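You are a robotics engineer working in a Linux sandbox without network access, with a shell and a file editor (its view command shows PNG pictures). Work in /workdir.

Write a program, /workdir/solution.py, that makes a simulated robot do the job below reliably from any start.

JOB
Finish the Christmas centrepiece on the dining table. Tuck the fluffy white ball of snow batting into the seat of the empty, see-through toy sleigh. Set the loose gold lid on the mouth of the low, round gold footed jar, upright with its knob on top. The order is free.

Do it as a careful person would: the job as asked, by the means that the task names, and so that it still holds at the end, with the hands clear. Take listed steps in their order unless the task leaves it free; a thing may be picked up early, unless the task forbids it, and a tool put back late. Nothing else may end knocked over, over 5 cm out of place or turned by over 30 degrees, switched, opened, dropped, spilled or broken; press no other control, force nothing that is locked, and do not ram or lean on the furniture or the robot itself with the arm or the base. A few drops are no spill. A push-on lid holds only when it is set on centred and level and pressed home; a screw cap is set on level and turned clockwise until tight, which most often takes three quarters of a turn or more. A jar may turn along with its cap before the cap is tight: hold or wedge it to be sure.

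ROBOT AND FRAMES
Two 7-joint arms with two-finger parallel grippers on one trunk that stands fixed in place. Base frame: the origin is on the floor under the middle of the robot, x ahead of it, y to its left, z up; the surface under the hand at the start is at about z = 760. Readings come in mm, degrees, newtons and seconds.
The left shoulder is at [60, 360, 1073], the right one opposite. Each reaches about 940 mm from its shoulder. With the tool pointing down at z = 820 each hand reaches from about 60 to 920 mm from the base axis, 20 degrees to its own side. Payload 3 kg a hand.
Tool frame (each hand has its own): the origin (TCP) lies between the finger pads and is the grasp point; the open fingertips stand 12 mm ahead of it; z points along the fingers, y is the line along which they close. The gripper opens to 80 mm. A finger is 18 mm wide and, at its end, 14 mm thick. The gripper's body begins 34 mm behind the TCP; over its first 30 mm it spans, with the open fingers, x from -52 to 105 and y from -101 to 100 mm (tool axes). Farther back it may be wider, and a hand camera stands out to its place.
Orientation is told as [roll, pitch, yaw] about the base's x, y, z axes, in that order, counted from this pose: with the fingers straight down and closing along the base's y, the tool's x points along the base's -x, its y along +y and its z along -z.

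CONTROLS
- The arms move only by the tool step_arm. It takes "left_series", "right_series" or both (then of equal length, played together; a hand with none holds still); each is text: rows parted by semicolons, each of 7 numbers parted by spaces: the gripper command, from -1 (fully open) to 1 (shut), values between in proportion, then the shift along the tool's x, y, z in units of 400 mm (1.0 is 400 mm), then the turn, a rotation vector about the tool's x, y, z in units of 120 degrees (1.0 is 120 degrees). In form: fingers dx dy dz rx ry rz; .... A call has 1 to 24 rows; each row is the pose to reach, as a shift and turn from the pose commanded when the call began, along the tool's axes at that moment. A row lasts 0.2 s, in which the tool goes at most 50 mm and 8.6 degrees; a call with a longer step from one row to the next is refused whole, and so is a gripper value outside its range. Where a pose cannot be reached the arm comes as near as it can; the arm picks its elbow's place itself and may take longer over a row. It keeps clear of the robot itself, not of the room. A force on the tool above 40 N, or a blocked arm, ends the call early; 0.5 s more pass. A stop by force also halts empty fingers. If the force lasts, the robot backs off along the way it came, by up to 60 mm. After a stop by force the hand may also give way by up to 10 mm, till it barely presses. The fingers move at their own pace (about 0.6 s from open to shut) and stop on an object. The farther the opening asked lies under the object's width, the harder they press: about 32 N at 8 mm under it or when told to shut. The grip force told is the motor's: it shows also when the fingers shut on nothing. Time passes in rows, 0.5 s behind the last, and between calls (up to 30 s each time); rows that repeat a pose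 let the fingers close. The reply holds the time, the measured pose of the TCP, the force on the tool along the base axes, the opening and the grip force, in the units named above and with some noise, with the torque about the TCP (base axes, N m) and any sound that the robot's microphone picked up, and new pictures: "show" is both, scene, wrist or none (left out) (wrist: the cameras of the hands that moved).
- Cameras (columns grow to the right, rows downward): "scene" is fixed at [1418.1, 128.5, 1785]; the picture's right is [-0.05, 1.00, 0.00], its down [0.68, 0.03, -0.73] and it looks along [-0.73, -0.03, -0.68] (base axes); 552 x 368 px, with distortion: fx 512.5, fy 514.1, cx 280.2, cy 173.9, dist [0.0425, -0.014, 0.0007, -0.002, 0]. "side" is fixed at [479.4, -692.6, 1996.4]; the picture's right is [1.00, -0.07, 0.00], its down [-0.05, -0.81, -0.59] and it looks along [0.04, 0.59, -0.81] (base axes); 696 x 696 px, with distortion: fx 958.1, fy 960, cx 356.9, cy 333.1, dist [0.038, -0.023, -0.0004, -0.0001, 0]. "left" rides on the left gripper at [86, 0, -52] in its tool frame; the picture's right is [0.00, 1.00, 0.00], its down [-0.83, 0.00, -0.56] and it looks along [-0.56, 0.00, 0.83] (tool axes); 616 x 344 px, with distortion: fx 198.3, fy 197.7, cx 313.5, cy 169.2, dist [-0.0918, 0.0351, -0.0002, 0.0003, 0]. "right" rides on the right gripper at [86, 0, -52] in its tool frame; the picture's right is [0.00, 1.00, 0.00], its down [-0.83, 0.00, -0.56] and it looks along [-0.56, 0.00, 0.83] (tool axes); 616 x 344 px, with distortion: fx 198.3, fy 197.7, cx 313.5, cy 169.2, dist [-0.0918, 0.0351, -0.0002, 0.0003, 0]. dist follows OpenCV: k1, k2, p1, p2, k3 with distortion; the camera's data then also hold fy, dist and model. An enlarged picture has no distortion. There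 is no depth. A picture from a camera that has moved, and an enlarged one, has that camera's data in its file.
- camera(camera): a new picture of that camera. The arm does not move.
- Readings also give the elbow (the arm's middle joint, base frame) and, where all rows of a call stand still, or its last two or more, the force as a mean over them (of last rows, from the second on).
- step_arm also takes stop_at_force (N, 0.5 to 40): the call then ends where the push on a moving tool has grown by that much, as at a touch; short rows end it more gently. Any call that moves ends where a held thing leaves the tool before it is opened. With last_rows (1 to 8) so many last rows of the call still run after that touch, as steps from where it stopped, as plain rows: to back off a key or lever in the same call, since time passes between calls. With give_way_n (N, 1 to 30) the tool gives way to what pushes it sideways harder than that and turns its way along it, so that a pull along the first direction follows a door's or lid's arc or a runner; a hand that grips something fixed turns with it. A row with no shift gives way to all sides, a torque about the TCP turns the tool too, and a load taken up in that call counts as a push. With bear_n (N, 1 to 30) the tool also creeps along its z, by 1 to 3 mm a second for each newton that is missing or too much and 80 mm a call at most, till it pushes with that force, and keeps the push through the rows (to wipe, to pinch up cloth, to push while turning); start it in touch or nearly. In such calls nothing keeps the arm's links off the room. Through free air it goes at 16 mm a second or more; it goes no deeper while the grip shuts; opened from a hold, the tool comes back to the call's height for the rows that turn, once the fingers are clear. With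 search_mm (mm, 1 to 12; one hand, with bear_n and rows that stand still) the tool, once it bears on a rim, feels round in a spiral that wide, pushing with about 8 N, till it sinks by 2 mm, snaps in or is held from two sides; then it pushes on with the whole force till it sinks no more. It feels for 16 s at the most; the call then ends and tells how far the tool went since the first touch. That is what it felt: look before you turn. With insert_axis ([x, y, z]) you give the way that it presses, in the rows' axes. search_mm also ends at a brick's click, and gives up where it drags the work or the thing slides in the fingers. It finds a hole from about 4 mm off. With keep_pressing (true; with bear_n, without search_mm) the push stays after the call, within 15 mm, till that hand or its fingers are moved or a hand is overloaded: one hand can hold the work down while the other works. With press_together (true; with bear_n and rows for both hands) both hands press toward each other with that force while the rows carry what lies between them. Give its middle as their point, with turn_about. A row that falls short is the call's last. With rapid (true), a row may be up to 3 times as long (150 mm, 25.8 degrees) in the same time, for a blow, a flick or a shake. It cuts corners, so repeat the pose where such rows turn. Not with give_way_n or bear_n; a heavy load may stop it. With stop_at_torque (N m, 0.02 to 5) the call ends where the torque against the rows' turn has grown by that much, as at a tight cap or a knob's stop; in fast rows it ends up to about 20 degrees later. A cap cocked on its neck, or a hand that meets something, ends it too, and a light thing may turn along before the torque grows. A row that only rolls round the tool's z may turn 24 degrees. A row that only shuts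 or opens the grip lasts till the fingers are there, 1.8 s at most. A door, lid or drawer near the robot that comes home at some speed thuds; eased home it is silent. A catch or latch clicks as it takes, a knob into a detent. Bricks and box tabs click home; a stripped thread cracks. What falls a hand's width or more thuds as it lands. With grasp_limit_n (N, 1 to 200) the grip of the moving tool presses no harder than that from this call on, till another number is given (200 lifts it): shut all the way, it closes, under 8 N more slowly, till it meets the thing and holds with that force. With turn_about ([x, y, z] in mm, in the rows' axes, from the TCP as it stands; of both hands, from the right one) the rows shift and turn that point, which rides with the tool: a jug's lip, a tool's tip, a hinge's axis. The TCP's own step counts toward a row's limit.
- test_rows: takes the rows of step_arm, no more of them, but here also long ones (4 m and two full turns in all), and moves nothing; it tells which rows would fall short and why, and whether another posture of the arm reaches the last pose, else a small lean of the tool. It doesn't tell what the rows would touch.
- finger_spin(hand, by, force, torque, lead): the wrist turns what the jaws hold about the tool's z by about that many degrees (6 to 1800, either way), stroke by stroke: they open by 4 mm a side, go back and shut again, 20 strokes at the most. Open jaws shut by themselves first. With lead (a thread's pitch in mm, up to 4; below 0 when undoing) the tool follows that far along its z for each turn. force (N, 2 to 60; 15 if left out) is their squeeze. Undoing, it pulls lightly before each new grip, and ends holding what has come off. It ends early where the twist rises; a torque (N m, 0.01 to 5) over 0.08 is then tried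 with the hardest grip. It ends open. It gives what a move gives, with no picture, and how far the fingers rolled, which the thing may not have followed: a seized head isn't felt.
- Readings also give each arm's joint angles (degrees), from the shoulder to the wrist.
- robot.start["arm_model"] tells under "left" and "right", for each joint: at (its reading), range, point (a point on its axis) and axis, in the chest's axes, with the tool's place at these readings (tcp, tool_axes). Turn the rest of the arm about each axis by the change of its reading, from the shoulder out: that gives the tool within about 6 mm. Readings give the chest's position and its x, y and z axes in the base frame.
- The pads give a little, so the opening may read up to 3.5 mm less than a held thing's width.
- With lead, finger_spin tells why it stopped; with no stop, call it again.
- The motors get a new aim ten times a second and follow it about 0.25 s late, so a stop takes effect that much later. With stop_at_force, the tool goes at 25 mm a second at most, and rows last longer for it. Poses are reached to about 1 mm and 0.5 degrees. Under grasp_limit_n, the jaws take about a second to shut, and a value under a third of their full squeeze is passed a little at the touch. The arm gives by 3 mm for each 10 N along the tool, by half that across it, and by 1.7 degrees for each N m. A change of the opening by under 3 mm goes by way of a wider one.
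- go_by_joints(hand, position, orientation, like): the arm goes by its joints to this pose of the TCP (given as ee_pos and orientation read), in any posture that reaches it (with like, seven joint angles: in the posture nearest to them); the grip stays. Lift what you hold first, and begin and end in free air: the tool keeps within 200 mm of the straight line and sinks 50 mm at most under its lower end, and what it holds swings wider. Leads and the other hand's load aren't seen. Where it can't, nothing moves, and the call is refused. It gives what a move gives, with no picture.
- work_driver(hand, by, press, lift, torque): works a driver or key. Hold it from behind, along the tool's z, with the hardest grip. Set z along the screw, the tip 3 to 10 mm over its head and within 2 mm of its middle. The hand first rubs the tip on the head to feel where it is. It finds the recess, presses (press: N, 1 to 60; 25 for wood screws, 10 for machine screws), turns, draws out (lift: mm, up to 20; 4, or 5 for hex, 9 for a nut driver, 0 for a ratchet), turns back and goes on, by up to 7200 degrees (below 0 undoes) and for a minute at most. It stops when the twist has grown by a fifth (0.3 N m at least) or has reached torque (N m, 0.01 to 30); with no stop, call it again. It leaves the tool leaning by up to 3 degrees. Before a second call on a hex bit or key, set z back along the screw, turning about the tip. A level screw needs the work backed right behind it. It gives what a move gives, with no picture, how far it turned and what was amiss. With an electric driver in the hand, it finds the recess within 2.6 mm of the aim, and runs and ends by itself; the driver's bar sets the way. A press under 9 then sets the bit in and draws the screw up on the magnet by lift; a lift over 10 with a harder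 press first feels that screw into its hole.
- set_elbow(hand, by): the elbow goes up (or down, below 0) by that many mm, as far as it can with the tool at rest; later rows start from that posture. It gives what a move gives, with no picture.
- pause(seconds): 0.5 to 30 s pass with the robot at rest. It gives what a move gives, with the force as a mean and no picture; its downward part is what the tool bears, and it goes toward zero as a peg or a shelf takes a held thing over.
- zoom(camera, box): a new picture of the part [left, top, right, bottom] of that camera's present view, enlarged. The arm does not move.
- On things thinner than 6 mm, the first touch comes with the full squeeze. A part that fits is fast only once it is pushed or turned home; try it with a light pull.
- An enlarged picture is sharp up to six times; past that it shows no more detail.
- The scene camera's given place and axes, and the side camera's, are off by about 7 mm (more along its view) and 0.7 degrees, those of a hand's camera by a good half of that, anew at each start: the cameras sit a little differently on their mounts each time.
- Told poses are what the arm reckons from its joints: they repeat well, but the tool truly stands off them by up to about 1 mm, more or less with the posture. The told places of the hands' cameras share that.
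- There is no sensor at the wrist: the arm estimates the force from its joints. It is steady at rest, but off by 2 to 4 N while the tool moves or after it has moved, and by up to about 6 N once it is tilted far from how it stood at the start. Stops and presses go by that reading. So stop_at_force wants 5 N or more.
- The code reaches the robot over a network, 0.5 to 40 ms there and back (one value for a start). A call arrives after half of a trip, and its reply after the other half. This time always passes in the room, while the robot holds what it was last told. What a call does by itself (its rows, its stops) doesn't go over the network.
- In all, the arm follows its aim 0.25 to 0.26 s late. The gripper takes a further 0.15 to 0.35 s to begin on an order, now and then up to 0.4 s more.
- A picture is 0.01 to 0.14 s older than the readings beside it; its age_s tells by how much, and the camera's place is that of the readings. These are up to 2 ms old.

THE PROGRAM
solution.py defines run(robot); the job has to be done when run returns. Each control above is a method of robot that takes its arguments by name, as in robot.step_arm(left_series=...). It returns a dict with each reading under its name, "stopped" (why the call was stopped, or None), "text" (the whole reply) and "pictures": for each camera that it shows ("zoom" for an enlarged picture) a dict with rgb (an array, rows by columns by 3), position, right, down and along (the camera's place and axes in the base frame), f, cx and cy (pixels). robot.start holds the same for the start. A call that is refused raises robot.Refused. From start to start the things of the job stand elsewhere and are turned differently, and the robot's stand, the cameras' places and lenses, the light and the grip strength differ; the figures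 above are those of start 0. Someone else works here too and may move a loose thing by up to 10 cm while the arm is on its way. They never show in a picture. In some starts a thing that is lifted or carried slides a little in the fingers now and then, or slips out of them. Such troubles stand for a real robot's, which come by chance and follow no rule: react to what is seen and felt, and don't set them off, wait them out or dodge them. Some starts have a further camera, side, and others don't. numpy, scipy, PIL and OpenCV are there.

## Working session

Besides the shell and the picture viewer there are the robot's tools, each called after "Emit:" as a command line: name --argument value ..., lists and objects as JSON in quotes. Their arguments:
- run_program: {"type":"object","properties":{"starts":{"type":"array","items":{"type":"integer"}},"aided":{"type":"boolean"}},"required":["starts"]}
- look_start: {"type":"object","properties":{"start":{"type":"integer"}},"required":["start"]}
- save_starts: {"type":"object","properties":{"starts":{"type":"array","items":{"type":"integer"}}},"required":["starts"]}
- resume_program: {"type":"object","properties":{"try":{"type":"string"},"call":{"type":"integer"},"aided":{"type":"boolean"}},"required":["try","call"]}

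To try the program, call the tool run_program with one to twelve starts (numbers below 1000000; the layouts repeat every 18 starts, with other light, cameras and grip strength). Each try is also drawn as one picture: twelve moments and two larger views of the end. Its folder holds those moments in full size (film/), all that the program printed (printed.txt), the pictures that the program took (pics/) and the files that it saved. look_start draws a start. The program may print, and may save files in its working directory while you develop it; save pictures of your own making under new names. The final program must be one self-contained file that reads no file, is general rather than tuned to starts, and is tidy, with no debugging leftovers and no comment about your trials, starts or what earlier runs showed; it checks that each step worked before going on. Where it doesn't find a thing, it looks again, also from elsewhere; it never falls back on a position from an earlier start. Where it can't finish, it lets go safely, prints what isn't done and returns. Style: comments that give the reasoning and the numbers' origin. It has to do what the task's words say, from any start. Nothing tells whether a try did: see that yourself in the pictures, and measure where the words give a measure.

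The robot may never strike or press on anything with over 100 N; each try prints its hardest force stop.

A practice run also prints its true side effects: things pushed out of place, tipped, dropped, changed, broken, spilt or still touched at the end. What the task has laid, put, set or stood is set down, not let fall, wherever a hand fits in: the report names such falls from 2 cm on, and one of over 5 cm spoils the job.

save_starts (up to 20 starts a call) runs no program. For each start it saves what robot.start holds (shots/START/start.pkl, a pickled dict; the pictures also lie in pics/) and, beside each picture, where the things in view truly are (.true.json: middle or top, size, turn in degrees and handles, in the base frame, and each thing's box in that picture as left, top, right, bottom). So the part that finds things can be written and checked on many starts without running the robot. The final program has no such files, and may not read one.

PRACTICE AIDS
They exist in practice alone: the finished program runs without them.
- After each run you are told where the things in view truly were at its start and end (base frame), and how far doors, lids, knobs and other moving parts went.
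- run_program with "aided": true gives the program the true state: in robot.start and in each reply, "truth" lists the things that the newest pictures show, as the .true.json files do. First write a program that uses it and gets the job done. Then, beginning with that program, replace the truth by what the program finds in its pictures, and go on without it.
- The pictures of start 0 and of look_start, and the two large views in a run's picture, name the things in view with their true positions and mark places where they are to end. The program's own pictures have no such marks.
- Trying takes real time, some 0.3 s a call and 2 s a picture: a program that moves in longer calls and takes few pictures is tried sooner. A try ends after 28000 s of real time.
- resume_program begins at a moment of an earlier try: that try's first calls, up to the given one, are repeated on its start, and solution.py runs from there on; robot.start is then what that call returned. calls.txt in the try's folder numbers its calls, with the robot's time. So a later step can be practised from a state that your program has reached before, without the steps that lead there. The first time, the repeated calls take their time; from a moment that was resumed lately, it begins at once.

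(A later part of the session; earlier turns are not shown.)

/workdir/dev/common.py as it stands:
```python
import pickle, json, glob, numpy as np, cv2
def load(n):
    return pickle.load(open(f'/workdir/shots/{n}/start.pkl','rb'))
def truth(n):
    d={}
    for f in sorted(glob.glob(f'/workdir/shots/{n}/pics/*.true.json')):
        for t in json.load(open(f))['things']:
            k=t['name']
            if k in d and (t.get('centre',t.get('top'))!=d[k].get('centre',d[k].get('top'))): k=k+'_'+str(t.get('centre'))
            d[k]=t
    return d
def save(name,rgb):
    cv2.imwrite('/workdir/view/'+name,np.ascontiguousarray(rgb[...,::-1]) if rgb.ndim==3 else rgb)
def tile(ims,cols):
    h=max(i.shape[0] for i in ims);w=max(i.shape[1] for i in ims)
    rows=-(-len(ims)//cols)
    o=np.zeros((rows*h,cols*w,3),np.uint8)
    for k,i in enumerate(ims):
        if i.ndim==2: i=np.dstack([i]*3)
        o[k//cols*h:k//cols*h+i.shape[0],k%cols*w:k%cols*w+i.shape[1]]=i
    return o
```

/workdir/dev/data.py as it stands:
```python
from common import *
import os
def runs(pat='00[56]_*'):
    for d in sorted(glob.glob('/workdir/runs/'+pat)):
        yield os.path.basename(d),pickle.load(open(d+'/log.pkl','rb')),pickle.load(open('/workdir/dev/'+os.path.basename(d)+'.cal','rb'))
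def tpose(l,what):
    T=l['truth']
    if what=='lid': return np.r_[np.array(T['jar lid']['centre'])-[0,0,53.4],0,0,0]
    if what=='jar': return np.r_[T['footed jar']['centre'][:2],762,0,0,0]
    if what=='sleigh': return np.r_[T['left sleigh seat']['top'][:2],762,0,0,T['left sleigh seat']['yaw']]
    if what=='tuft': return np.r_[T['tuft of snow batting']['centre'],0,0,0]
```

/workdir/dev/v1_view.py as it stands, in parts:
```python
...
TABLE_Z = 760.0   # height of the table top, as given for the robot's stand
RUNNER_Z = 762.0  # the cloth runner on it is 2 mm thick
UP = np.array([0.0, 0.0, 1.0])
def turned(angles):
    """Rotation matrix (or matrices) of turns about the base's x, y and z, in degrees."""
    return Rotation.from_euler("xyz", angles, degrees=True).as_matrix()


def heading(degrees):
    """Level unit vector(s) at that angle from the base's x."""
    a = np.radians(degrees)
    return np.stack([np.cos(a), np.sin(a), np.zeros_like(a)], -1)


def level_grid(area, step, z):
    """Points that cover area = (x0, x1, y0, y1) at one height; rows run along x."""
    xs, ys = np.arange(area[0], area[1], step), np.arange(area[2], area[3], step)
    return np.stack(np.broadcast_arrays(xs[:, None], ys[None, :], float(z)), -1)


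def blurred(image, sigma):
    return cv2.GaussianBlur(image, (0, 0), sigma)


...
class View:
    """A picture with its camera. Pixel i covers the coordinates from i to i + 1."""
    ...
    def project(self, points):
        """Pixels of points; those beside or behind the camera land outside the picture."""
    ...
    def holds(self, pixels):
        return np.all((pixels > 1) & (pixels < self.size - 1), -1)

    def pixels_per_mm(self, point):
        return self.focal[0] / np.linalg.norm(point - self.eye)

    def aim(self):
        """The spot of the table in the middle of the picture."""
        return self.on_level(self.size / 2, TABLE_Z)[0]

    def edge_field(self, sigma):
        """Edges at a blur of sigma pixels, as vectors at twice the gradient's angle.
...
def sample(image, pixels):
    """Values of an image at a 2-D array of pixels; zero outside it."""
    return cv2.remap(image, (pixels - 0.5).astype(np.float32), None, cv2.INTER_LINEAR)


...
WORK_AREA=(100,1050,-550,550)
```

View /workdir/view/a.png

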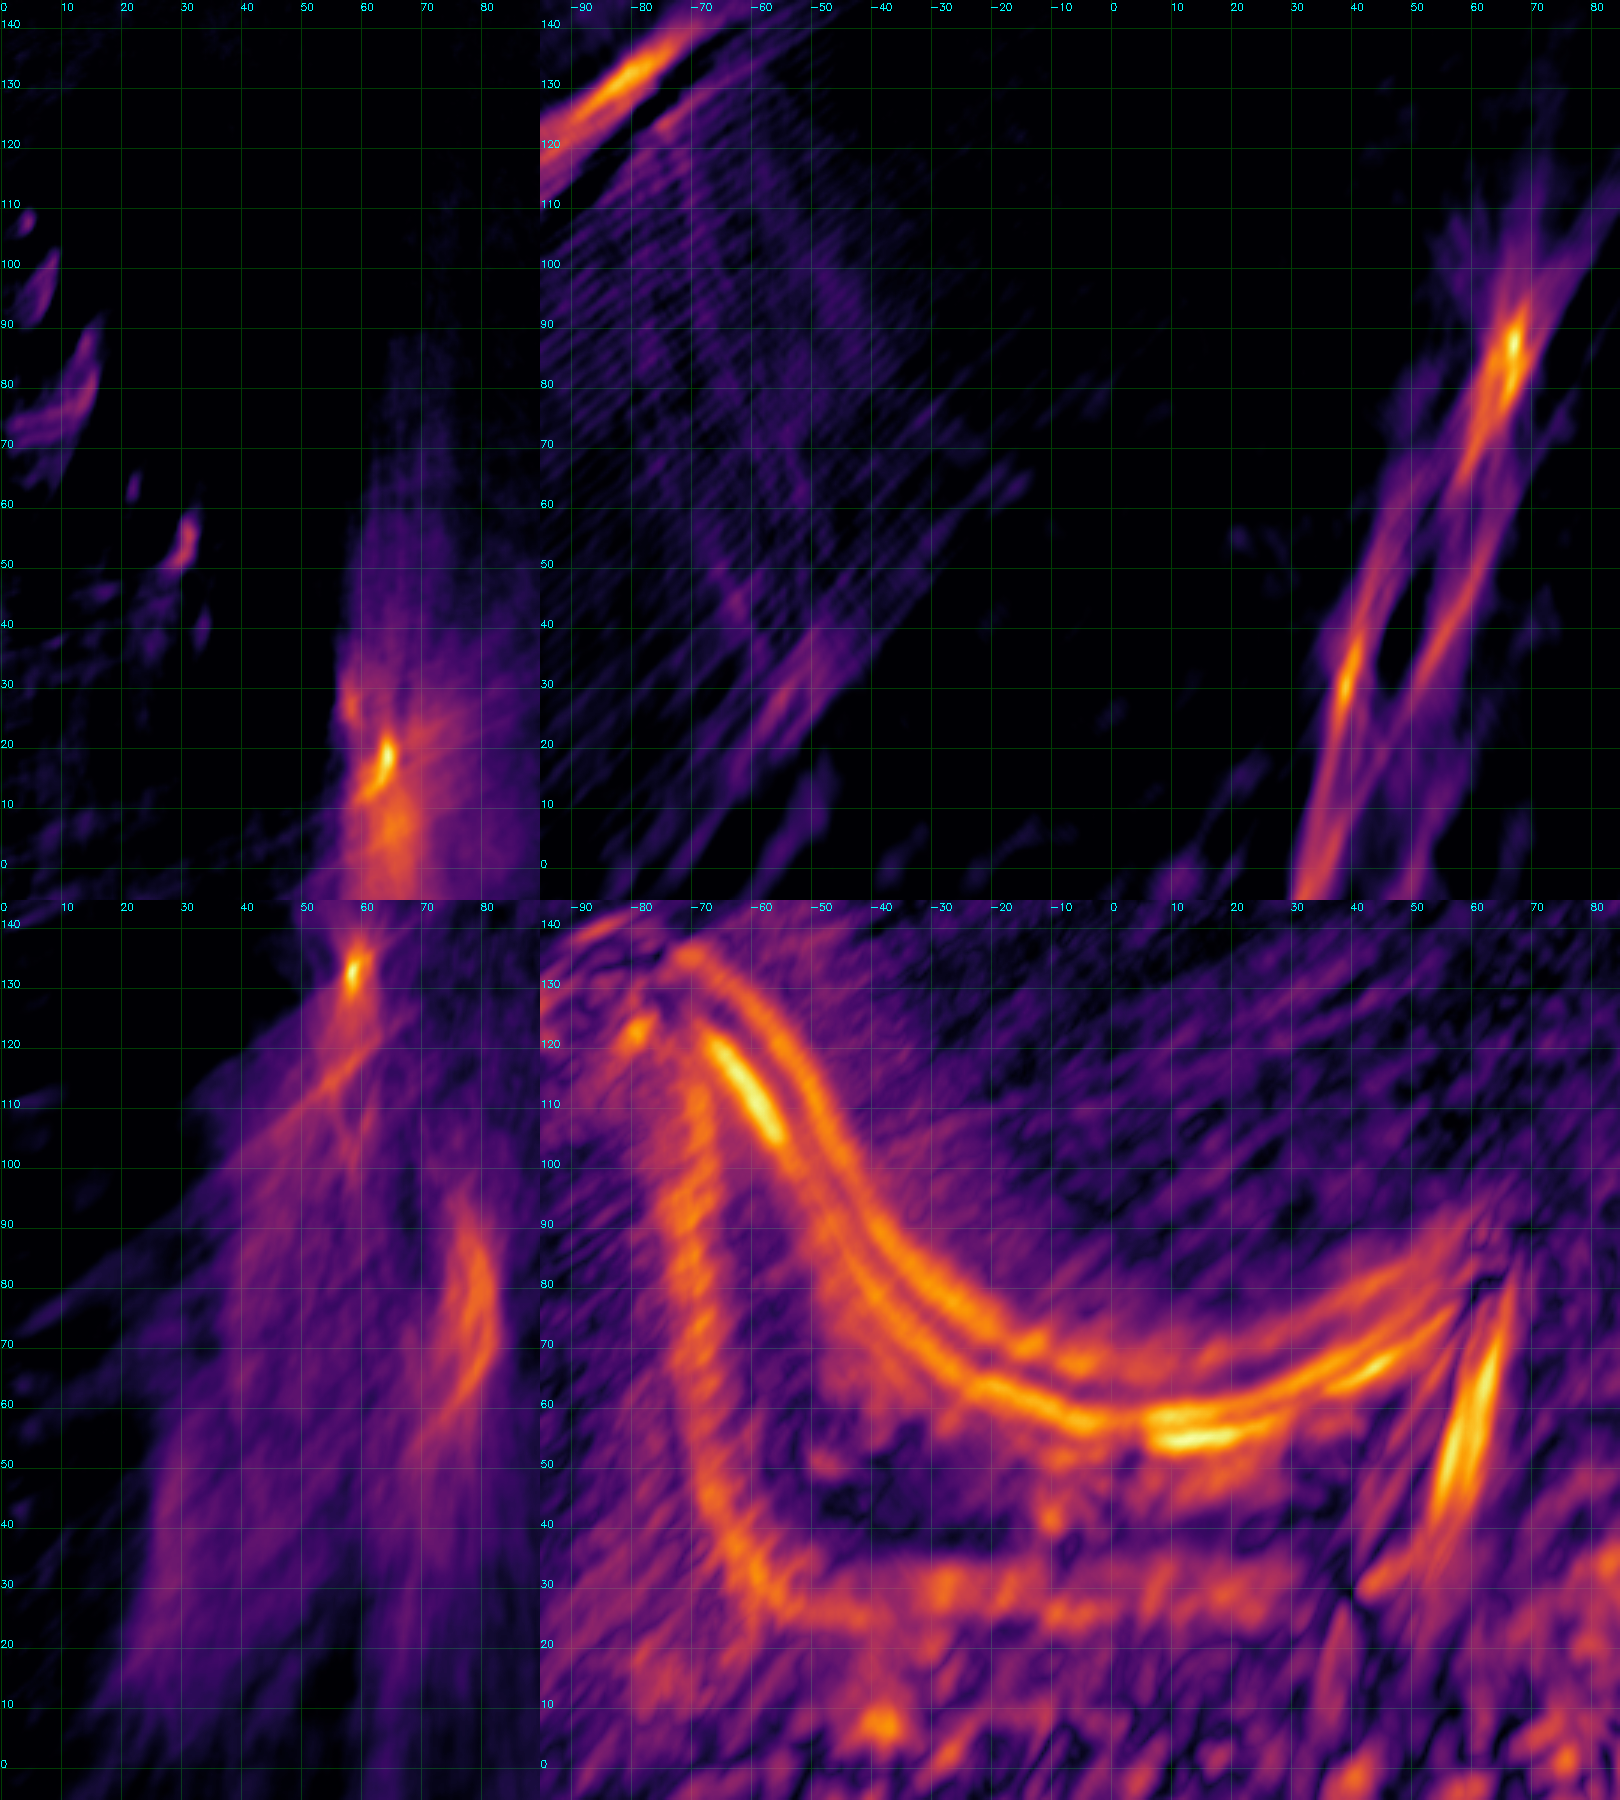

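```bash
cd /workdir/dev; cat > v2_shapes.py <<'E'
from v1_view import *  #DEV
# --------------------------------------------------------------------------------------
# The shapes of lid, jar and sleigh (mm, measured in calibrated close-ups)
# --------------------------------------------------------------------------------------

@dataclass(frozen=True)
class Shape:
    """Edges as (points, tangents) in the thing's own frame, whose origin is under its foot."""
    name: str
    outline: Callable  # the edges that show from a given eye point
    level_edges: tuple  # level ones that show from anywhere above, to search the table with
    middle: float  # height to aim a camera at
    round: bool


def joined(edges):
    return tuple(np.concatenate(part) for part in zip(*edges))


def ring(radius, height, count):
    angles = np.arange(count) * 360 / count
    return radius * heading(angles) + height * UP, heading(angles + 90)


def line(corners, spacing=7.0):
    corners = np.array(corners, float)
    pieces = []
    for start, run in zip(corners, np.diff(corners, axis=0)):
        length = np.linalg.norm(run)
        count = max(1, round(length / spacing))
        pieces.append((start + np.outer((np.arange(count) + 0.5) / count, run),
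                       np.tile(run / length, (count, 1))))
    return joined(pieces)


def turned_outline(profile, creases):
    """The outline function of a round body; its profile lists (radius, height) upward."""
    profile = np.array(profile, float)
    slopes = np.diff(profile, axis=0)
    normals = slopes[:, ::-1] * [1, -1]
    wall, wall_slope = line(profile, 3.0)
    wall_normal = wall_slope[:, ::-1] * [1, -1]

    def outline(eye):
        edges = list(creases)
        # A corner of the profile is an edge where one of its faces shows and the other not.
        for corner, below, above in zip(profile[1:-1], normals, normals[1:]):
            points, tangents = ring(*corner, count=max(8, int(corner[0])))
            sight = np.column_stack([points[:, :2] @ eye[:2] / corner[0],
                                     np.full(len(points), eye[2])]) - corner
            grazed = (sight @ below) * (sight @ above) < 0
            edges.append((points[grazed], tangents[grazed]))
        # The line of sight grazes each cone at two angles, one to either side.
        cosine = (((wall - [0, eye[2]]) * wall_normal).sum(1)
                  / (wall_normal[:, 0] * np.hypot(*eye[:2]) + 1e-6))
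        at, slope, cosine = (a[np.abs(cosine) < 1] for a in (wall, wall_slope, cosine))
        for sign in (1, -1):
            out = heading(np.degrees(np.arctan2(eye[1], eye[0]) + sign * np.arccos(cosine)))
            edges.append((out * at[:, :1] + UP * at[:, 1:],
                          out * slope[:, :1] + UP * slope[:, 1:]))
        # An edge is hidden if its way to the eye passes more than 1 mm inside the body.
        points, tangents = joined(edges)
        toward = (eye - points) / np.linalg.norm(eye - points, axis=1, keepdims=True)
        way = points + np.arange(4, 170, 4)[:, None, None] * toward
        body = np.interp(way[..., 2], profile[:, 1], profile[:, 0], left=0, right=0)
        shown = (np.hypot(way[..., 0], way[..., 1]) > body - 1).all(0)
        return points[shown], tangents[shown]

    return outline


PLUG_DEPTH = 13.0   # the lid's plug (radius 55) sinks this far into the mouth (radius 58.5)
MOUTH_HEIGHT = 133.0
SEAT_HEIGHT = 33.0  # the seat is 87 mm long and 78 mm wide; its side walls are 35 mm high

LID = Shape(
    "lid",
    turned_outline([(55, 0), (55, 12.5), (60, 13), (64.5, 18.5), (58, 27), (26, 46),
                    (31, 53.5), (21, 63), (10, 68), (10, 72), (15, 79.5), (14, 87), (6.5, 94),
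                    (8, 100), (4.5, 106.5), (0, 107)],
                   creases=[ring(64.5, 18.5, 64), ring(31, 53.5, 24)]),
    joined([ring(64.5, 18.5, 48), ring(31, 53.5, 12)]), middle=45, round=True)

JAR = Shape(
    "jar",
    turned_outline([(62, 40), (72, 50), (78, 59), (80.5, 66), (81.5, 73), (80.5, 80), (78, 87),
                    (72, 97), (61, 107), (61, 132.9), (0, 133)],
                   creases=[ring(58.5, MOUTH_HEIGHT, 96)]),
    joined([ring(58.5, MOUTH_HEIGHT, 48), ring(81, 72, 24)]), middle=110, round=True)

# The sleigh's x points to its front. The gold mesh panels at its two ends and the rails along
# its sides are what shows; the clear runners hardly do. Curves list (x, height).
PANEL_EDGES = [line([(x, -38, z), (x, 38, z)])
               for x, z in ((67, 87), (39.5, 32), (-48, 34), (-80.5, 132))]
SIDE_CURVES = (
    [(-70, 125), (-57, 107), (-45, 86), (-33, 71), (-20, 63), (0, 58), (20, 59), (40, 68),
     (60, 80)],
    [(65, 80), (61, 60), (56, 42)],
    [(-73, 115), (-70, 90), (-69, 60), (-62, 38)])
SLEIGH_EDGES = joined(PANEL_EDGES + [line([(x, y, z) for x, z in curve])
                                     for curve in SIDE_CURVES for y in (-41, 41)])
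SLEIGH = Shape(
    "sleigh", lambda eye: SLEIGH_EDGES,
    joined(PANEL_EDGES + [line([(-25, y, 61), (35, y, 61)]) for y in (-41, 41)]),
    middle=65, round=False)


# --------------------------------------------------------------------------------------
# Finding shapes in pictures. A pose is (x, y, z, tilt about x, tilt about y, yaw).
# --------------------------------------------------------------------------------------

def attitude(poses):
    """Rotation of a pose: the thing is turned by its yaw first and then tilted."""
    return Rotation.from_euler("zyx", poses[..., :2:-1], degrees=True).as_matrix()


def alignment(field, directions):
    """Near 1 where an edge runs along these picture directions, -1 across, 0 in clutter."""
    du, dv = directions[..., 0], directions[..., 1]
    return -(field[..., 0] * (du * du - dv * dv) + field[..., 1] * 2 * du * dv) / (
        du * du + dv * dv + 1e-12)


def match(shape, views, poses, blur):
    """How well the shape's edges lie on the pictures' edges, for poses near the first one."""
    total, count = np.zeros(len(poses)), 0.0
    turns = attitude(poses)
    for view in views:
        points, tangents = shape.outline((view.eye - poses[0, :3]) @ turns[0])
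        placed = points @ turns.transpose(0, 2, 1) + poses[:, None, :3]
        pixels = view.project(placed)
        share = view.holds(pixels[0]).mean()
        if share < 0.3:
            continue
        directions = view.project(placed[0] + tangents @ turns[0].T) - pixels[0]
        sigma = blur * view.pixels_per_mm(placed[0].mean(0))
        # A view too coarse to resolve this blur counts for less.
        weight = min(1.0, sigma / 1.5) ** 2
        total += weight * alignment(sample(view.edge_field(sigma), pixels), directions).mean(1)
        count += weight * share
    return total / max(count, 0.2)


def offsets(free, values):
    """Every combination of these values on the free entries of a pose, no change first."""
    steps = np.zeros((len(values) ** len(free) + 1, 6))
    steps[1:, free] = list(itertools.product(values, repeat=len(free)))
    return steps


def fit(shape, views, pose, reach=6, lifted=False):
    """The best pose within about reach mm of the given one, and its match.

    A thing on the table can only shift and turn; a lifted one can also rise and tilt.
    """
    def best(trials, blur):
        return trials[match(shape, views, trials, blur).argmax()]

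    shifts = [0, 1, 2] if lifted else [0, 1]
    turns = ([3, 4] if lifted else []) + ([] if shape.round else [5])
    pose = best(pose + offsets(shifts, np.arange(-reach, reach + 1, 3)), 2.5)
    # Climb with ever sharper edges. One degree moves an edge by about 1 mm on these things,
    # so one step size serves for shifts and turns alike.
    for blur, step in ((2.5, 1.5), (1.2, 0.8), (1.2, 0.3)):
        for _ in range(10):
            last, pose = pose, best(pose + offsets(shifts + turns, (-step, 0, step)), blur)
            if np.array_equal(last, pose):
                break
    return pose, match(shape, views, pose[None], 1.2)[0]


def search(shape, views, area=WORK_AREA):
    """Likely poses of an upright shape anywhere in the area, the best first."""
    step, blur, turn = 4.0, 3.0, 7.5
    points, tangents = shape.level_edges
    ways = heading(np.arange(0, 180, turn)).astype(np.float32)

    # Level edges look the same wherever the thing stands. So map once, for each height and
    # direction, where the views agree on an edge; a pose's score is a sum of shifted maps.
    maps = {}
    for height in np.unique(points[:, 2]):
        grid = level_grid(area, step, RUNNER_Z + height)
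        total = np.zeros((len(ways),) + grid.shape[:2], np.float32)
        count = np.zeros(grid.shape[:2], np.float32)
        for view in views:
            pixels = view.project(grid)
            seen = view.holds(pixels)
            field = sample(view.edge_field(blur * view.pixels_per_mm(view.aim())), pixels)
            spans = np.float32([view.project(grid[seen] + axis) - pixels[seen]
                                for axis in np.eye(3)[:2]])
            total[:, seen] += alignment(field[seen], np.tensordot(ways[:, :2], spans, 1))
            count += seen
        maps[height] = total / np.sqrt(count + 1)

    yaws = np.arange(0, turn if shape.round else 360, turn)
    angles = np.degrees(np.arctan2(tangents[:, 1], tangents[:, 0]))
    scores = np.zeros((len(yaws),) + grid.shape[:2], np.float32)
    for score, yaw in zip(scores, yaws):
        cells = np.rint(points @ turned([0, 0, yaw]).T / step).astype(int)[:, :2]
        for cell, height, angle in zip(cells, points[:, 2], angles + yaw):
            score += np.roll(maps[height][round(angle / turn) % len(ways)], -cell, (0, 1))

    # Few edges make false peaks, so the whole outline has the last word.
    fits = [fit(shape, views, np.r_[grid[i, j, :2], RUNNER_Z, 0, 0,
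                                    yaws[scores[:, i, j].argmax()]])
            for i, j in peaks(scores.max(0), 6)]
    print([(p[[0,1,5]].round().tolist(),round(float(s),2),round(float(scores.max(0)[i,j]/len(points)),2)) for (p,s),(i,j) in zip(fits,peaks(scores.max(0), 3))]) if DEBUG else 0  #DEV
    return sorted(fits, key=lambda found: -found[1])


def peaks(score, count):
    """Cells of the highest local maxima of a map."""
    cells = np.argwhere(score == cv2.dilate(score, np.ones((9, 9))))
    return cells[np.argsort(-score[tuple(cells.T)])[:count]]


# --------------------------------------------------------------------------------------
# Finding the batting. It has no clean edges, but it is white among brown, yellow and gold.
# --------------------------------------------------------------------------------------

BATTING_MIDDLE = 30.0  # it is a rounded block, 58 mm high and 70 mm across its flats


def whiteness(view, point):
    """Log of blue over red, smoothed over the fibres: about 0.7 more on white than on wood."""
    return blurred(view.log[..., 2] - view.log[..., 0], max(0.7, 2 * view.pixels_per_mm(point)))


def batting_match(views, middles):
    """From 0 to 1: how far all views show a white ball with a darker colour all round it."""
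    total, count = np.zeros(len(middles)), np.zeros(len(middles))
    cosines, sines, _ = heading(np.arange(0, 360, 22.5)).T[..., None]
    for view in views:
        sight = middles - view.eye
        across = np.cross(sight, view.axes[:, 1])
        across, along = (a[:, None] / np.linalg.norm(a, axis=1)[:, None, None]
                         for a in (across, np.cross(sight, across)))
        spokes = cosines * across + sines * along
        white = whiteness(view, view.aim())
        # From any side its outline lies between 29 and 41 mm from its middle.
        pixels = [view.project(middles[:, None] + radius * spokes) for radius in (8, 26, 45)]
        core, inside, outside = (sample(white, ring_pixels) for ring_pixels in pixels)
        seen = view.holds(pixels[2]).all(1)
        total += seen * np.tanh((np.minimum(core, inside) - outside) / 0.4).mean(1)
        count += seen
    return total / (count + 0.5)


def fit_batting(views, middle, reach, lifted=False):
    """The batting's middle within reach mm of the given one, and its match."""
    free = [0, 1, 2] if lifted else [0, 1]
    middles = middle + offsets(free, np.linspace(-reach, reach, 17))[1:, :3]
    scores = batting_match(views, middles)
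    # The match has a flat top, so take the middle of that top.
    return middles[scores >= scores.max() - 0.03].mean(0), scores.max()


def search_batting(views, area=WORK_AREA):
    """Likely middles of the batting on the table, the best first."""
    grid = level_grid(area, 8.0, TABLE_Z + BATTING_MIDDLE)
    scores = batting_match(views, grid.reshape(-1, 3)).reshape(grid.shape[:2])
    return [fit_batting(views, grid[i, j], 16) for i, j in peaks(scores, 3)]


def batting_outline(view, middle):
    """Its outline (x, y) at its widest, from a view straight above it; None if none is there."""
    x, y = middle[:2]
    grid = level_grid((x - 70, x + 70, y - 70, y + 70), 1.0, TABLE_Z + 35)
    white = sample(whiteness(view, middle), view.project(grid))
    radius = np.hypot(grid[..., 0] - x, grid[..., 1] - y)
    inside, outside = np.median(white[radius < 22]), np.median(white[radius > 55])
    _, labels = cv2.connectedComponents(cv2.morphologyEx(
        np.uint8(white > (inside + outside) / 2), cv2.MORPH_OPEN,
        cv2.getStructuringElement(cv2.MORPH_ELLIPSE, (25, 25))))
    blob = labels == labels[70, 70]
    # Lying flat it covers some 4400 square mm, on its side 3500.
    if inside - outside < 0.15 or not labels[70, 70] or not 2500 < blob.sum() < 6000:
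        return None
    return grid[blob][:, :2]
DEBUG=0  #DEV
E
cat > t_search.py <<'E'
from data import *
import v2_shapes
from v2_shapes import *
import time
for n,L,C in runs():
    S=[l for l in L if l['tag']=='survey']
    V=[View(l['camera'],l,C[l['camera']]) for l in S]
    o=n[4:]
    for sh in (LID,JAR,SLEIGH):
        t=time.time();r=search(sh,V);tp=tpose(S[-1],sh.name);e=r[0][0]-tp;e[5]=(e[5]+180)%360-180
        sec=max([s for p,s in r if np.hypot(*(p-tp)[:2])>8],default=0)
        o+=f' |{sh.name} {e[[0,1,5]].round(1).tolist()} {r[0][1]:.2f}/{sec:.2f} {time.time()-t:.0f}s'
    r=search_batting(V);o+=f' |{(r[0][0]-tpose(S[-1],"tuft")[:3])[:2].round(1).tolist()} {r[0][1]:.2f}/{r[1][1]:.2f}'
    print(o)
E
python3 t_search.py
```

```text
start0 |lid [1.3, -0.7, 0.0] 0.60/0.20 2s |jar [1.2, -0.3, 0.0] 0.83/0.24 1s |sleigh [0.7, -0.2, 0.8] 0.58/0.23 2s |[-2.7, -1.6] 0.66/0.30
start17 |lid [0.3, -0.2, 0.0] 0.60/0.20 2s |jar [-0.8, -1.2, 0.0] 0.82/0.19 1s |sleigh [-1.1, -1.4, -0.2] 0.55/0.14 2s |[656.1, -139.9] 0.54/0.54
start6 |lid [-0.2, 0.2, 0.0] 0.54/0.21 2s |jar [-0.3, -1.7, 0.0] 0.73/0.17 1s |sleigh [-2.8, -0.5, -0.8] 0.65/0.19 1s |[-3.5, -0.1] 0.68/0.35
start1 |lid [1.3, 1.0, 0.0] 0.56/0.24 2s |jar [1.5, 2.0, 0.0] 0.78/0.11 1s |sleigh [2.3, 1.0, 0.2] 0.67/0.16 1s |[-0.6, 0.0] 0.67/0.30
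start12 |lid [1.2, 0.8, 0.0] 0.69/0.18 2s |jar [1.5, 0.0, 0.0] 0.75/0.13 1s |sleigh [1.3, -0.8, 0.3] 0.65/0.15 1s |[-1.0, -1.3] 0.70/0.45
start13 |lid [0.3, 0.2, 0.0] 0.56/0.18 2s |jar [0.7, 0.4, 0.0] 0.78/0.15 1s |sleigh [1.0, 0.0, -0.5] 0.64/0.14 2s |[-1.3, 0.3] 0.65/0.30
start14 |lid [1.8, 0.0, 0.0] 0.57/0.25 2s |jar [1.5, 2.5, 0.0] 0.77/0.13 2s |sleigh [0.4, 3.5, 0.2] 0.64/0.15 1s |[0.4, 1.8] 0.62/0.34
start15 |lid [1.2, -0.5, 0.0] 0.54/0.21 2s |jar [1.5, 0.0, 0.0] 0.85/0.13 2s |sleigh [1.2, 0.0, 0.5] 0.67/0.15 1s |[-2.0, 0.0] 0.66/0.59
start2 |lid [0.2, 1.0, 0.0] 0.52/0.28 2s |jar [0.2, 1.2, 0.0] 0.86/0.14 2s |sleigh [0.2, 1.2, 0.2] 0.64/0.20 2s |[-2.6, 1.0] 0.67/0.58
start3 |lid [-0.5, 0.5, 0.0] 0.55/0.30 2s |jar [-0.2, 0.4, 0.0] 0.83/0.23 2s |sleigh [-0.8, 0.8, 0.2] 0.61/0.18 1s |[-3.5, -1.4] 0.61/0.32
start4 |lid [-0.5, -2.3, 0.0] 0.54/0.15 2s |jar [0.3, -0.8, 0.0] 0.79/0.26 2s |sleigh [0.3, -0.5, 0.5] 0.64/0.13 1s |[-2.0, -2.0] 0.67/0.31
start5 |lid [0.6, 0.0, 0.0] 0.44/0.21 2s |jar [1.0, -0.8, 0.0] 0.79/0.22 2s |sleigh [1.0, -0.5, 0.0] 0.64/0.25 2s |[-1.8, -0.2] 0.70/0.30
start7 |lid [0.3, 0.2, 0.0] 0.59/0.17 2s |jar [0.0, 1.2, 0.0] 0.86/0.22 2s |sleigh [0.8, 0.5, 0.5] 0.69/0.20 1s |[-2.2, -0.2] 0.64/0.45
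start8 |lid [-1.0, 0.6, 0.0] 0.59/0.24 2s |jar [-0.1, 1.5, 0.0] 0.72/0.16 1s |sleigh [0.5, 1.5, 0.0] 0.64/0.15 2s |[-2.2, -0.5] 0.70/0.32
start9 |lid [0.0, -0.8, 0.0] 0.61/0.24 2s |jar [0.4, 0.0, 0.0] 0.81/0.14 1s |sleigh [0.1, -0.2, -0.2] 0.66/0.18 2s |[-2.4, -1.8] 0.61/0.31
```

```bash
cd /workdir; ls -la . dev runs | head -100; cat dev/v1_view.py
```

```text
.:
total 40
drwxr-xr-x  8 agent agent 4096 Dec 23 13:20 .
drwxr-xr-x 22 root  root  4096 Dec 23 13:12 ..
drwxr-xr-x  2 agent agent 4096 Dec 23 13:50 dev
drwxr-xr-x  2 agent agent 4096 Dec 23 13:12 pics
drwxr-xr-x 20 agent agent 4096 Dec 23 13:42 runs
drwxr-xr-x 20 agent agent 4096 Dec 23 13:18 shots
-rw-r--r--  1 agent agent 7006 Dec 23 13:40 solution.py
drwxr-xr-x  3 agent agent 4096 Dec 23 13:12 start0
drwxr-xr-x  2 agent agent 4096 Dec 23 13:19 view

dev:
total 23816
drwxr-xr-x 2 agent agent     4096 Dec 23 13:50 .
drwxr-xr-x 8 agent agent     4096 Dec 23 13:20 ..
-rw-r--r-- 1 agent agent      379 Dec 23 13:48 005_start0.cal
-rw-r--r-- 1 agent agent      379 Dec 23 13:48 005_start17.cal
-rw-r--r-- 1 agent agent      379 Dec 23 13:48 005_start6.cal
-rw-r--r-- 1 agent agent      379 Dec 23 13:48 006_start1.cal
-rw-r--r-- 1 agent agent      379 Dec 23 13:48 006_start12.cal
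-rw-r--r-- 1 agent agent      379 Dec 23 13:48 006_start13.cal
-rw-r--r-- 1 agent agent      379 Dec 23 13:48 006_start14.cal
-rw-r--r-- 1 agent agent      379 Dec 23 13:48 006_start15.cal
-rw-r--r-- 1 agent agent      379 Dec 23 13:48 006_start2.cal
-rw-r--r-- 1 agent agent      379 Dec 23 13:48 006_start3.cal
-rw-r--r-- 1 agent agent      379 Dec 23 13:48 006_start4.cal
-rw-r--r-- 1 agent agent      379 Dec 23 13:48 006_start5.cal
-rw-r--r-- 1 agent agent      379 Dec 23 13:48 006_start7.cal
-rw-r--r-- 1 agent agent      379 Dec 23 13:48 006_start8.cal
-rw-r--r-- 1 agent agent      379 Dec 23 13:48 006_start9.cal
-rw-r--r-- 1 agent agent     2481 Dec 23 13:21 base.py
-rw-r--r-- 1 agent agent     3110 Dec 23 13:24 cal0.py
-rw-r--r-- 1 agent agent 24243176 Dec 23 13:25 cal5.pkl
-rw-r--r-- 1 agent agent     7006 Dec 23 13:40 collect.py
-rw-r--r-- 1 agent agent      879 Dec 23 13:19 common.py
-rw-r--r-- 1 agent agent      627 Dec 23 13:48 data.py
-rw-r--r-- 1 agent agent     2545 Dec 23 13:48 learn.py
-rw-r--r-- 1 agent agent     1289 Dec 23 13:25 meas.py
-rw-r--r-- 1 agent agent      516 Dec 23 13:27 meas2.py
-rw-r--r-- 1 agent agent      374 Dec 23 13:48 t_cal.py
-rw-r--r-- 1 agent agent      636 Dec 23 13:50 t_search.py
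-rw-r--r-- 1 agent agent     9212 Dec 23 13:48 v1_view.py
-rw-r--r-- 1 agent agent    13606 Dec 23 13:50 v2_shapes.py

runs:
total 80
drwxr-xr-x 20 agent agent 4096 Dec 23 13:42 .
drwxr-xr-x  8 agent agent 4096 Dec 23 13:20 ..
drwxr-xr-x  4 agent agent 4096 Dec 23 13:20 002_start4
drwxr-xr-x  4 agent agent 4096 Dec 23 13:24 003_start5
drwxr-xr-x  4 agent agent 4096 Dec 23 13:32 004_start4
drwxr-xr-x  4 agent agent 4096 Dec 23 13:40 005_start0
drwxr-xr-x  4 agent agent 4096 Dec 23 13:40 005_start17
drwxr-xr-x  4 agent agent 4096 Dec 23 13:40 005_start6
drwxr-xr-x  4 agent agent 4096 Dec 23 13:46 006_start1
drwxr-xr-x  4 agent agent 4096 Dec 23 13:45 006_start12
drwxr-xr-x  4 agent agent 4096 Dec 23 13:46 006_start13
drwxr-xr-x  4 agent agent 4096 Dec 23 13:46 006_start14
drwxr-xr-x  4 agent agent 4096 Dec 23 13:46 006_start15
drwxr-xr-x  4 agent agent 4096 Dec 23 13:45 006_start2
drwxr-xr-x  4 agent agent 4096 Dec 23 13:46 006_start3
drwxr-xr-x  4 agent agent 4096 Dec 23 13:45 006_start4
drwxr-xr-x  4 agent agent 4096 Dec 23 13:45 006_start5
drwxr-xr-x  4 agent agent 4096 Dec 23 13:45 006_start7
drwxr-xr-x  4 agent agent 4096 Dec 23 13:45 006_start8
drwxr-xr-x  4 agent agent 4096 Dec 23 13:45 006_start9
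import itertools
from dataclasses import dataclass
from typing import Callable

import cv2
import numpy as np
from scipy.optimize import least_squares
from scipy.spatial.transform import Rotation

TABLE_Z = 760.0   # height of the table top, as given for the robot's stand
RUNNER_Z = 762.0  # the cloth runner on it is 2 mm thick
UP = np.array([0.0, 0.0, 1.0])


def turned(angles):
    """Rotation matrix (or matrices) of turns about the base's x, y and z, in degrees."""
    return Rotation.from_euler("xyz", angles, degrees=True).as_matrix()


def heading(degrees):
    """Level unit vector(s) at that angle from the base's x."""
    a = np.radians(degrees)
    return np.stack([np.cos(a), np.sin(a), np.zeros_like(a)], -1)


def level_grid(area, step, z):
    """Points that cover area = (x0, x1, y0, y1) at one height; rows run along x."""
    xs, ys = np.arange(area[0], area[1], step), np.arange(area[2], area[3], step)
    return np.stack(np.broadcast_arrays(xs[:, None], ys[None, :], float(z)), -1)


def blurred(image, sigma):
    return cv2.GaussianBlur(image, (0, 0), sigma)


# --------------------------------------------------------------------------------------
# Pictures and their geometry
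# --------------------------------------------------------------------------------------

class View:
    """A picture with its camera. Pixel i covers the coordinates from i to i + 1."""

    def __init__(self, camera, picture, mount_error):
        self.camera, self.picture = camera, picture
        self.focal = np.array([picture["f"], picture.get("fy", picture["f"])])
        self.centre = np.array([picture["cx"], picture["cy"]])
        self.dist = np.array(picture.get("dist", np.zeros(5)), float)
        self.size = np.array(picture["rgb"].shape[1::-1])
        # In logarithms, brightness and colour cast are mere offsets. The 12 grey levels
        # added keep the grain of dark parts from being blown up.
        self.log = np.log(picture["rgb"].astype(np.float32) + 12)
        self.edge_fields = {}
        self.remount(mount_error)

    def remount(self, error):
        """Correct the told pose by a shift (mm) and turn (degrees) in the camera's axes."""
        told = np.array([self.picture[axis] for axis in ("right", "down", "along")]).T
        self.eye = self.picture["position"] + told @ error[:3]
        self.axes = told @ turned(error[3:])

    def project(self, points):
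        """Pixels of points; those beside or behind the camera land outside the picture."""
        local = (points - self.eye) @ self.axes
        depth = np.maximum(local[..., 2], 1e-3)
        x, y = local[..., 0] / depth, local[..., 1] / depth
        k1, k2, p1, p2, k3 = self.dist
        r2 = x * x + y * y
        gain = 1 + r2 * (k1 + r2 * (k2 + r2 * k3))
        bent = np.stack([x * gain + 2 * p1 * x * y + p2 * (r2 + 2 * x * x),
                         y * gain + 2 * p2 * x * y + p1 * (r2 + 2 * y * y)], -1)
        pixels = bent * self.focal + self.centre
        # Past 63 degrees off the axis the lens polynomial may fold back into the picture.
        pixels[r2 > 4] = -1000
        return pixels

    def on_level(self, pixels, z):
        """Where the rays through these pixels meet the level plane at height z."""
        bent = ((pixels - self.centre) / self.focal).reshape(-1, 1, 2)
        straight = cv2.undistortPoints(bent, np.eye(3), self.dist).reshape(-1, 2)
        rays = straight @ self.axes[:, :2].T + self.axes[:, 2]
        return self.eye + rays * ((z - self.eye[2]) / rays[:, 2:])

    def holds(self, pixels):
        return np.all((pixels > 1) & (pixels < self.size - 1), -1)

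    def pixels_per_mm(self, point):
        return self.focal[0] / np.linalg.norm(point - self.eye)

    def aim(self):
        """The spot of the table in the middle of the picture."""
        return self.on_level(self.size / 2, TABLE_Z)[0]

    def edge_field(self, sigma):
        """Edges at a blur of sigma pixels, as vectors at twice the gradient's angle.

        Doubling the angle drops the edge's sign, which on mirror gold and on clear plastic
        depends on what is reflected or lies behind. Dividing by the contrast nearby makes a
        faint clean edge count like a strong one (length near 1), whatever the light.
        """
        sigma = round(max(sigma, 0.7), 1)
        if sigma not in self.edge_fields:
            # The runner's pattern lies mostly in the blue channel, so that gets less weight.
            smooth = blurred(self.log, sigma) * np.float32(WEIGHTS)
            gx, gy = (cv2.Scharr(smooth, -1, *d, scale=sigma / 32) for d in ((1, 0), (0, 1)))
            xx, yy, xy = (gx * gx).sum(-1), (gy * gy).sum(-1), (gx * gy).sum(-1)
            contrast = 0.5 * (xx + yy + blurred(xx + yy, 2.5 * sigma)) + EPS ** 2
            self.edge_fields[sigma] = np.dstack([xx - yy, 2 * xy]) / contrast[..., None]
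        return self.edge_fields[sigma]

WEIGHTS=(1,1,.3)
EPS=0.015

def sample(image, pixels):
    """Values of an image at a 2-D array of pixels; zero outside it."""
    return cv2.remap(image, (pixels - 0.5).astype(np.float32), None, cv2.INTER_LINEAR)


# --------------------------------------------------------------------------------------
# Calibration of the camera mounts on the runner's pattern
# --------------------------------------------------------------------------------------

def pattern_matches(views):
    """Find the same bits of cloth in pairs of views: a list of (a, b, pixels, pixels)."""
    step = 1.5   # mm a cell; the pattern's spots are 5 to 10 mm across
    half = 16    # a patch of 50 mm holds enough spots to be one of a kind
    slack = 24   # 36 mm: three times what 7 mm and 0.7 degrees make on the table
    grid = level_grid(WORK_AREA, step, RUNNER_Z)
    edge = half + slack
    cells = list(itertools.product(*(range(edge, n - edge, half) for n in grid.shape[:2])))

    def window(image, cell, radius):
        return image[cell[0] - radius:cell[0] + radius + 1,
                     cell[1] - radius:cell[1] + radius + 1]

    maps, patterned = [], []
    for view in views:
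        pixels = view.project(grid)
        blue, seen = sample(view.log[..., 2], pixels), view.holds(pixels)
        spots = np.clip(blurred(blue, 0.7) - blurred(blue, 3.5), -0.3, 0.3)
        maps.append(spots)
        # The cloth's contrast is 0.03 or more. Wood grain (under 0.015) is left out, since
        # it lies at another height.
        patterned.append({c for c in cells if window(seen, c, half + 4).all()
                          and np.percentile(np.abs(window(spots, c, half)), 35) > 0.015})

    matches = []
    for a, b in itertools.combinations(range(len(views)), 2):
        here, there = [], []
        for cell in sorted(patterned[a] & patterned[b]):
            likeness = cv2.matchTemplate(window(maps[b], cell, edge),
                                         window(maps[a], cell, half), cv2.TM_CCOEFF_NORMED)
            peak = np.array(np.unravel_index(likeness.argmax(), likeness.shape))
            if likeness.max() < 0.75 or np.abs(peak - slack).max() == slack:
                continue
            top = window(likeness, peak, 1)
            # The vertex of a parabola through the peak gives the fraction of a cell.
            fraction = [(p - r) / (2 * (p - 2 * q + r)) for p, q, r in (top[:, 1], top[1])]
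            here.append(grid[cell])
            there.append(grid[cell] + np.append(peak - slack + fraction, 0) * step)
        if len(here) >= 4:
            matches.append((views[a], views[b], views[a].project(np.array(here)),
                            views[b].project(np.array(there))))
    return matches


def calibrate(views):
    """Mount errors of the cameras that make all these views agree on the cloth.

    A hand camera is told 4 mm off, as much as the lid has play in the jar. The error turns
    with the hand while the cloth stays, so views at several hand turns reveal it. Returns
    the errors of those cameras whose matches are many and agree to 1 mm afterwards.
    """
    matches = pattern_matches(views)
    names = sorted({view.camera for view in views})
    spread = np.array([[4] * 3 + [0.4] * 3 if name in SIDE else [7] * 3 + [0.7] * 3
                       for name in names])  # as stated for the cameras

    def gaps(errors):
        for view in views:
            view.remount(errors[names.index(view.camera)])
        return [(a.on_level(pa, RUNNER_Z) - b.on_level(pb, RUNNER_Z))[:, :2].ravel()
                for a, b, pa, pb in matches]

    def misfit(scaled):
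        return np.concatenate(gaps(scaled.reshape(-1, 6) * spread) + [0.5 * scaled])

    solved = least_squares(misfit, np.zeros(spread.size), loss="soft_l1", f_scale=0.5)
    errors = solved.x.reshape(-1, 6) * spread
    agreeing = dict.fromkeys(names, 0)
    for (a, b, _, _), gap in zip(matches, gaps(errors)):
        for name in {a.camera, b.camera}:
            agreeing[name] += np.sum(np.hypot(gap[::2], gap[1::2]) < 1)
    print(agreeing, np.median(np.abs(solved.fun)).round(2), len(solved.fun)//2, errors.round(1).tolist())  #DEV
    return {name: error for name, error in zip(names, errors) if agreeing[name] >= 30}

SIDE={'left':1,'right':-1}
WORK_AREA=(100,1050,-550,550)
```

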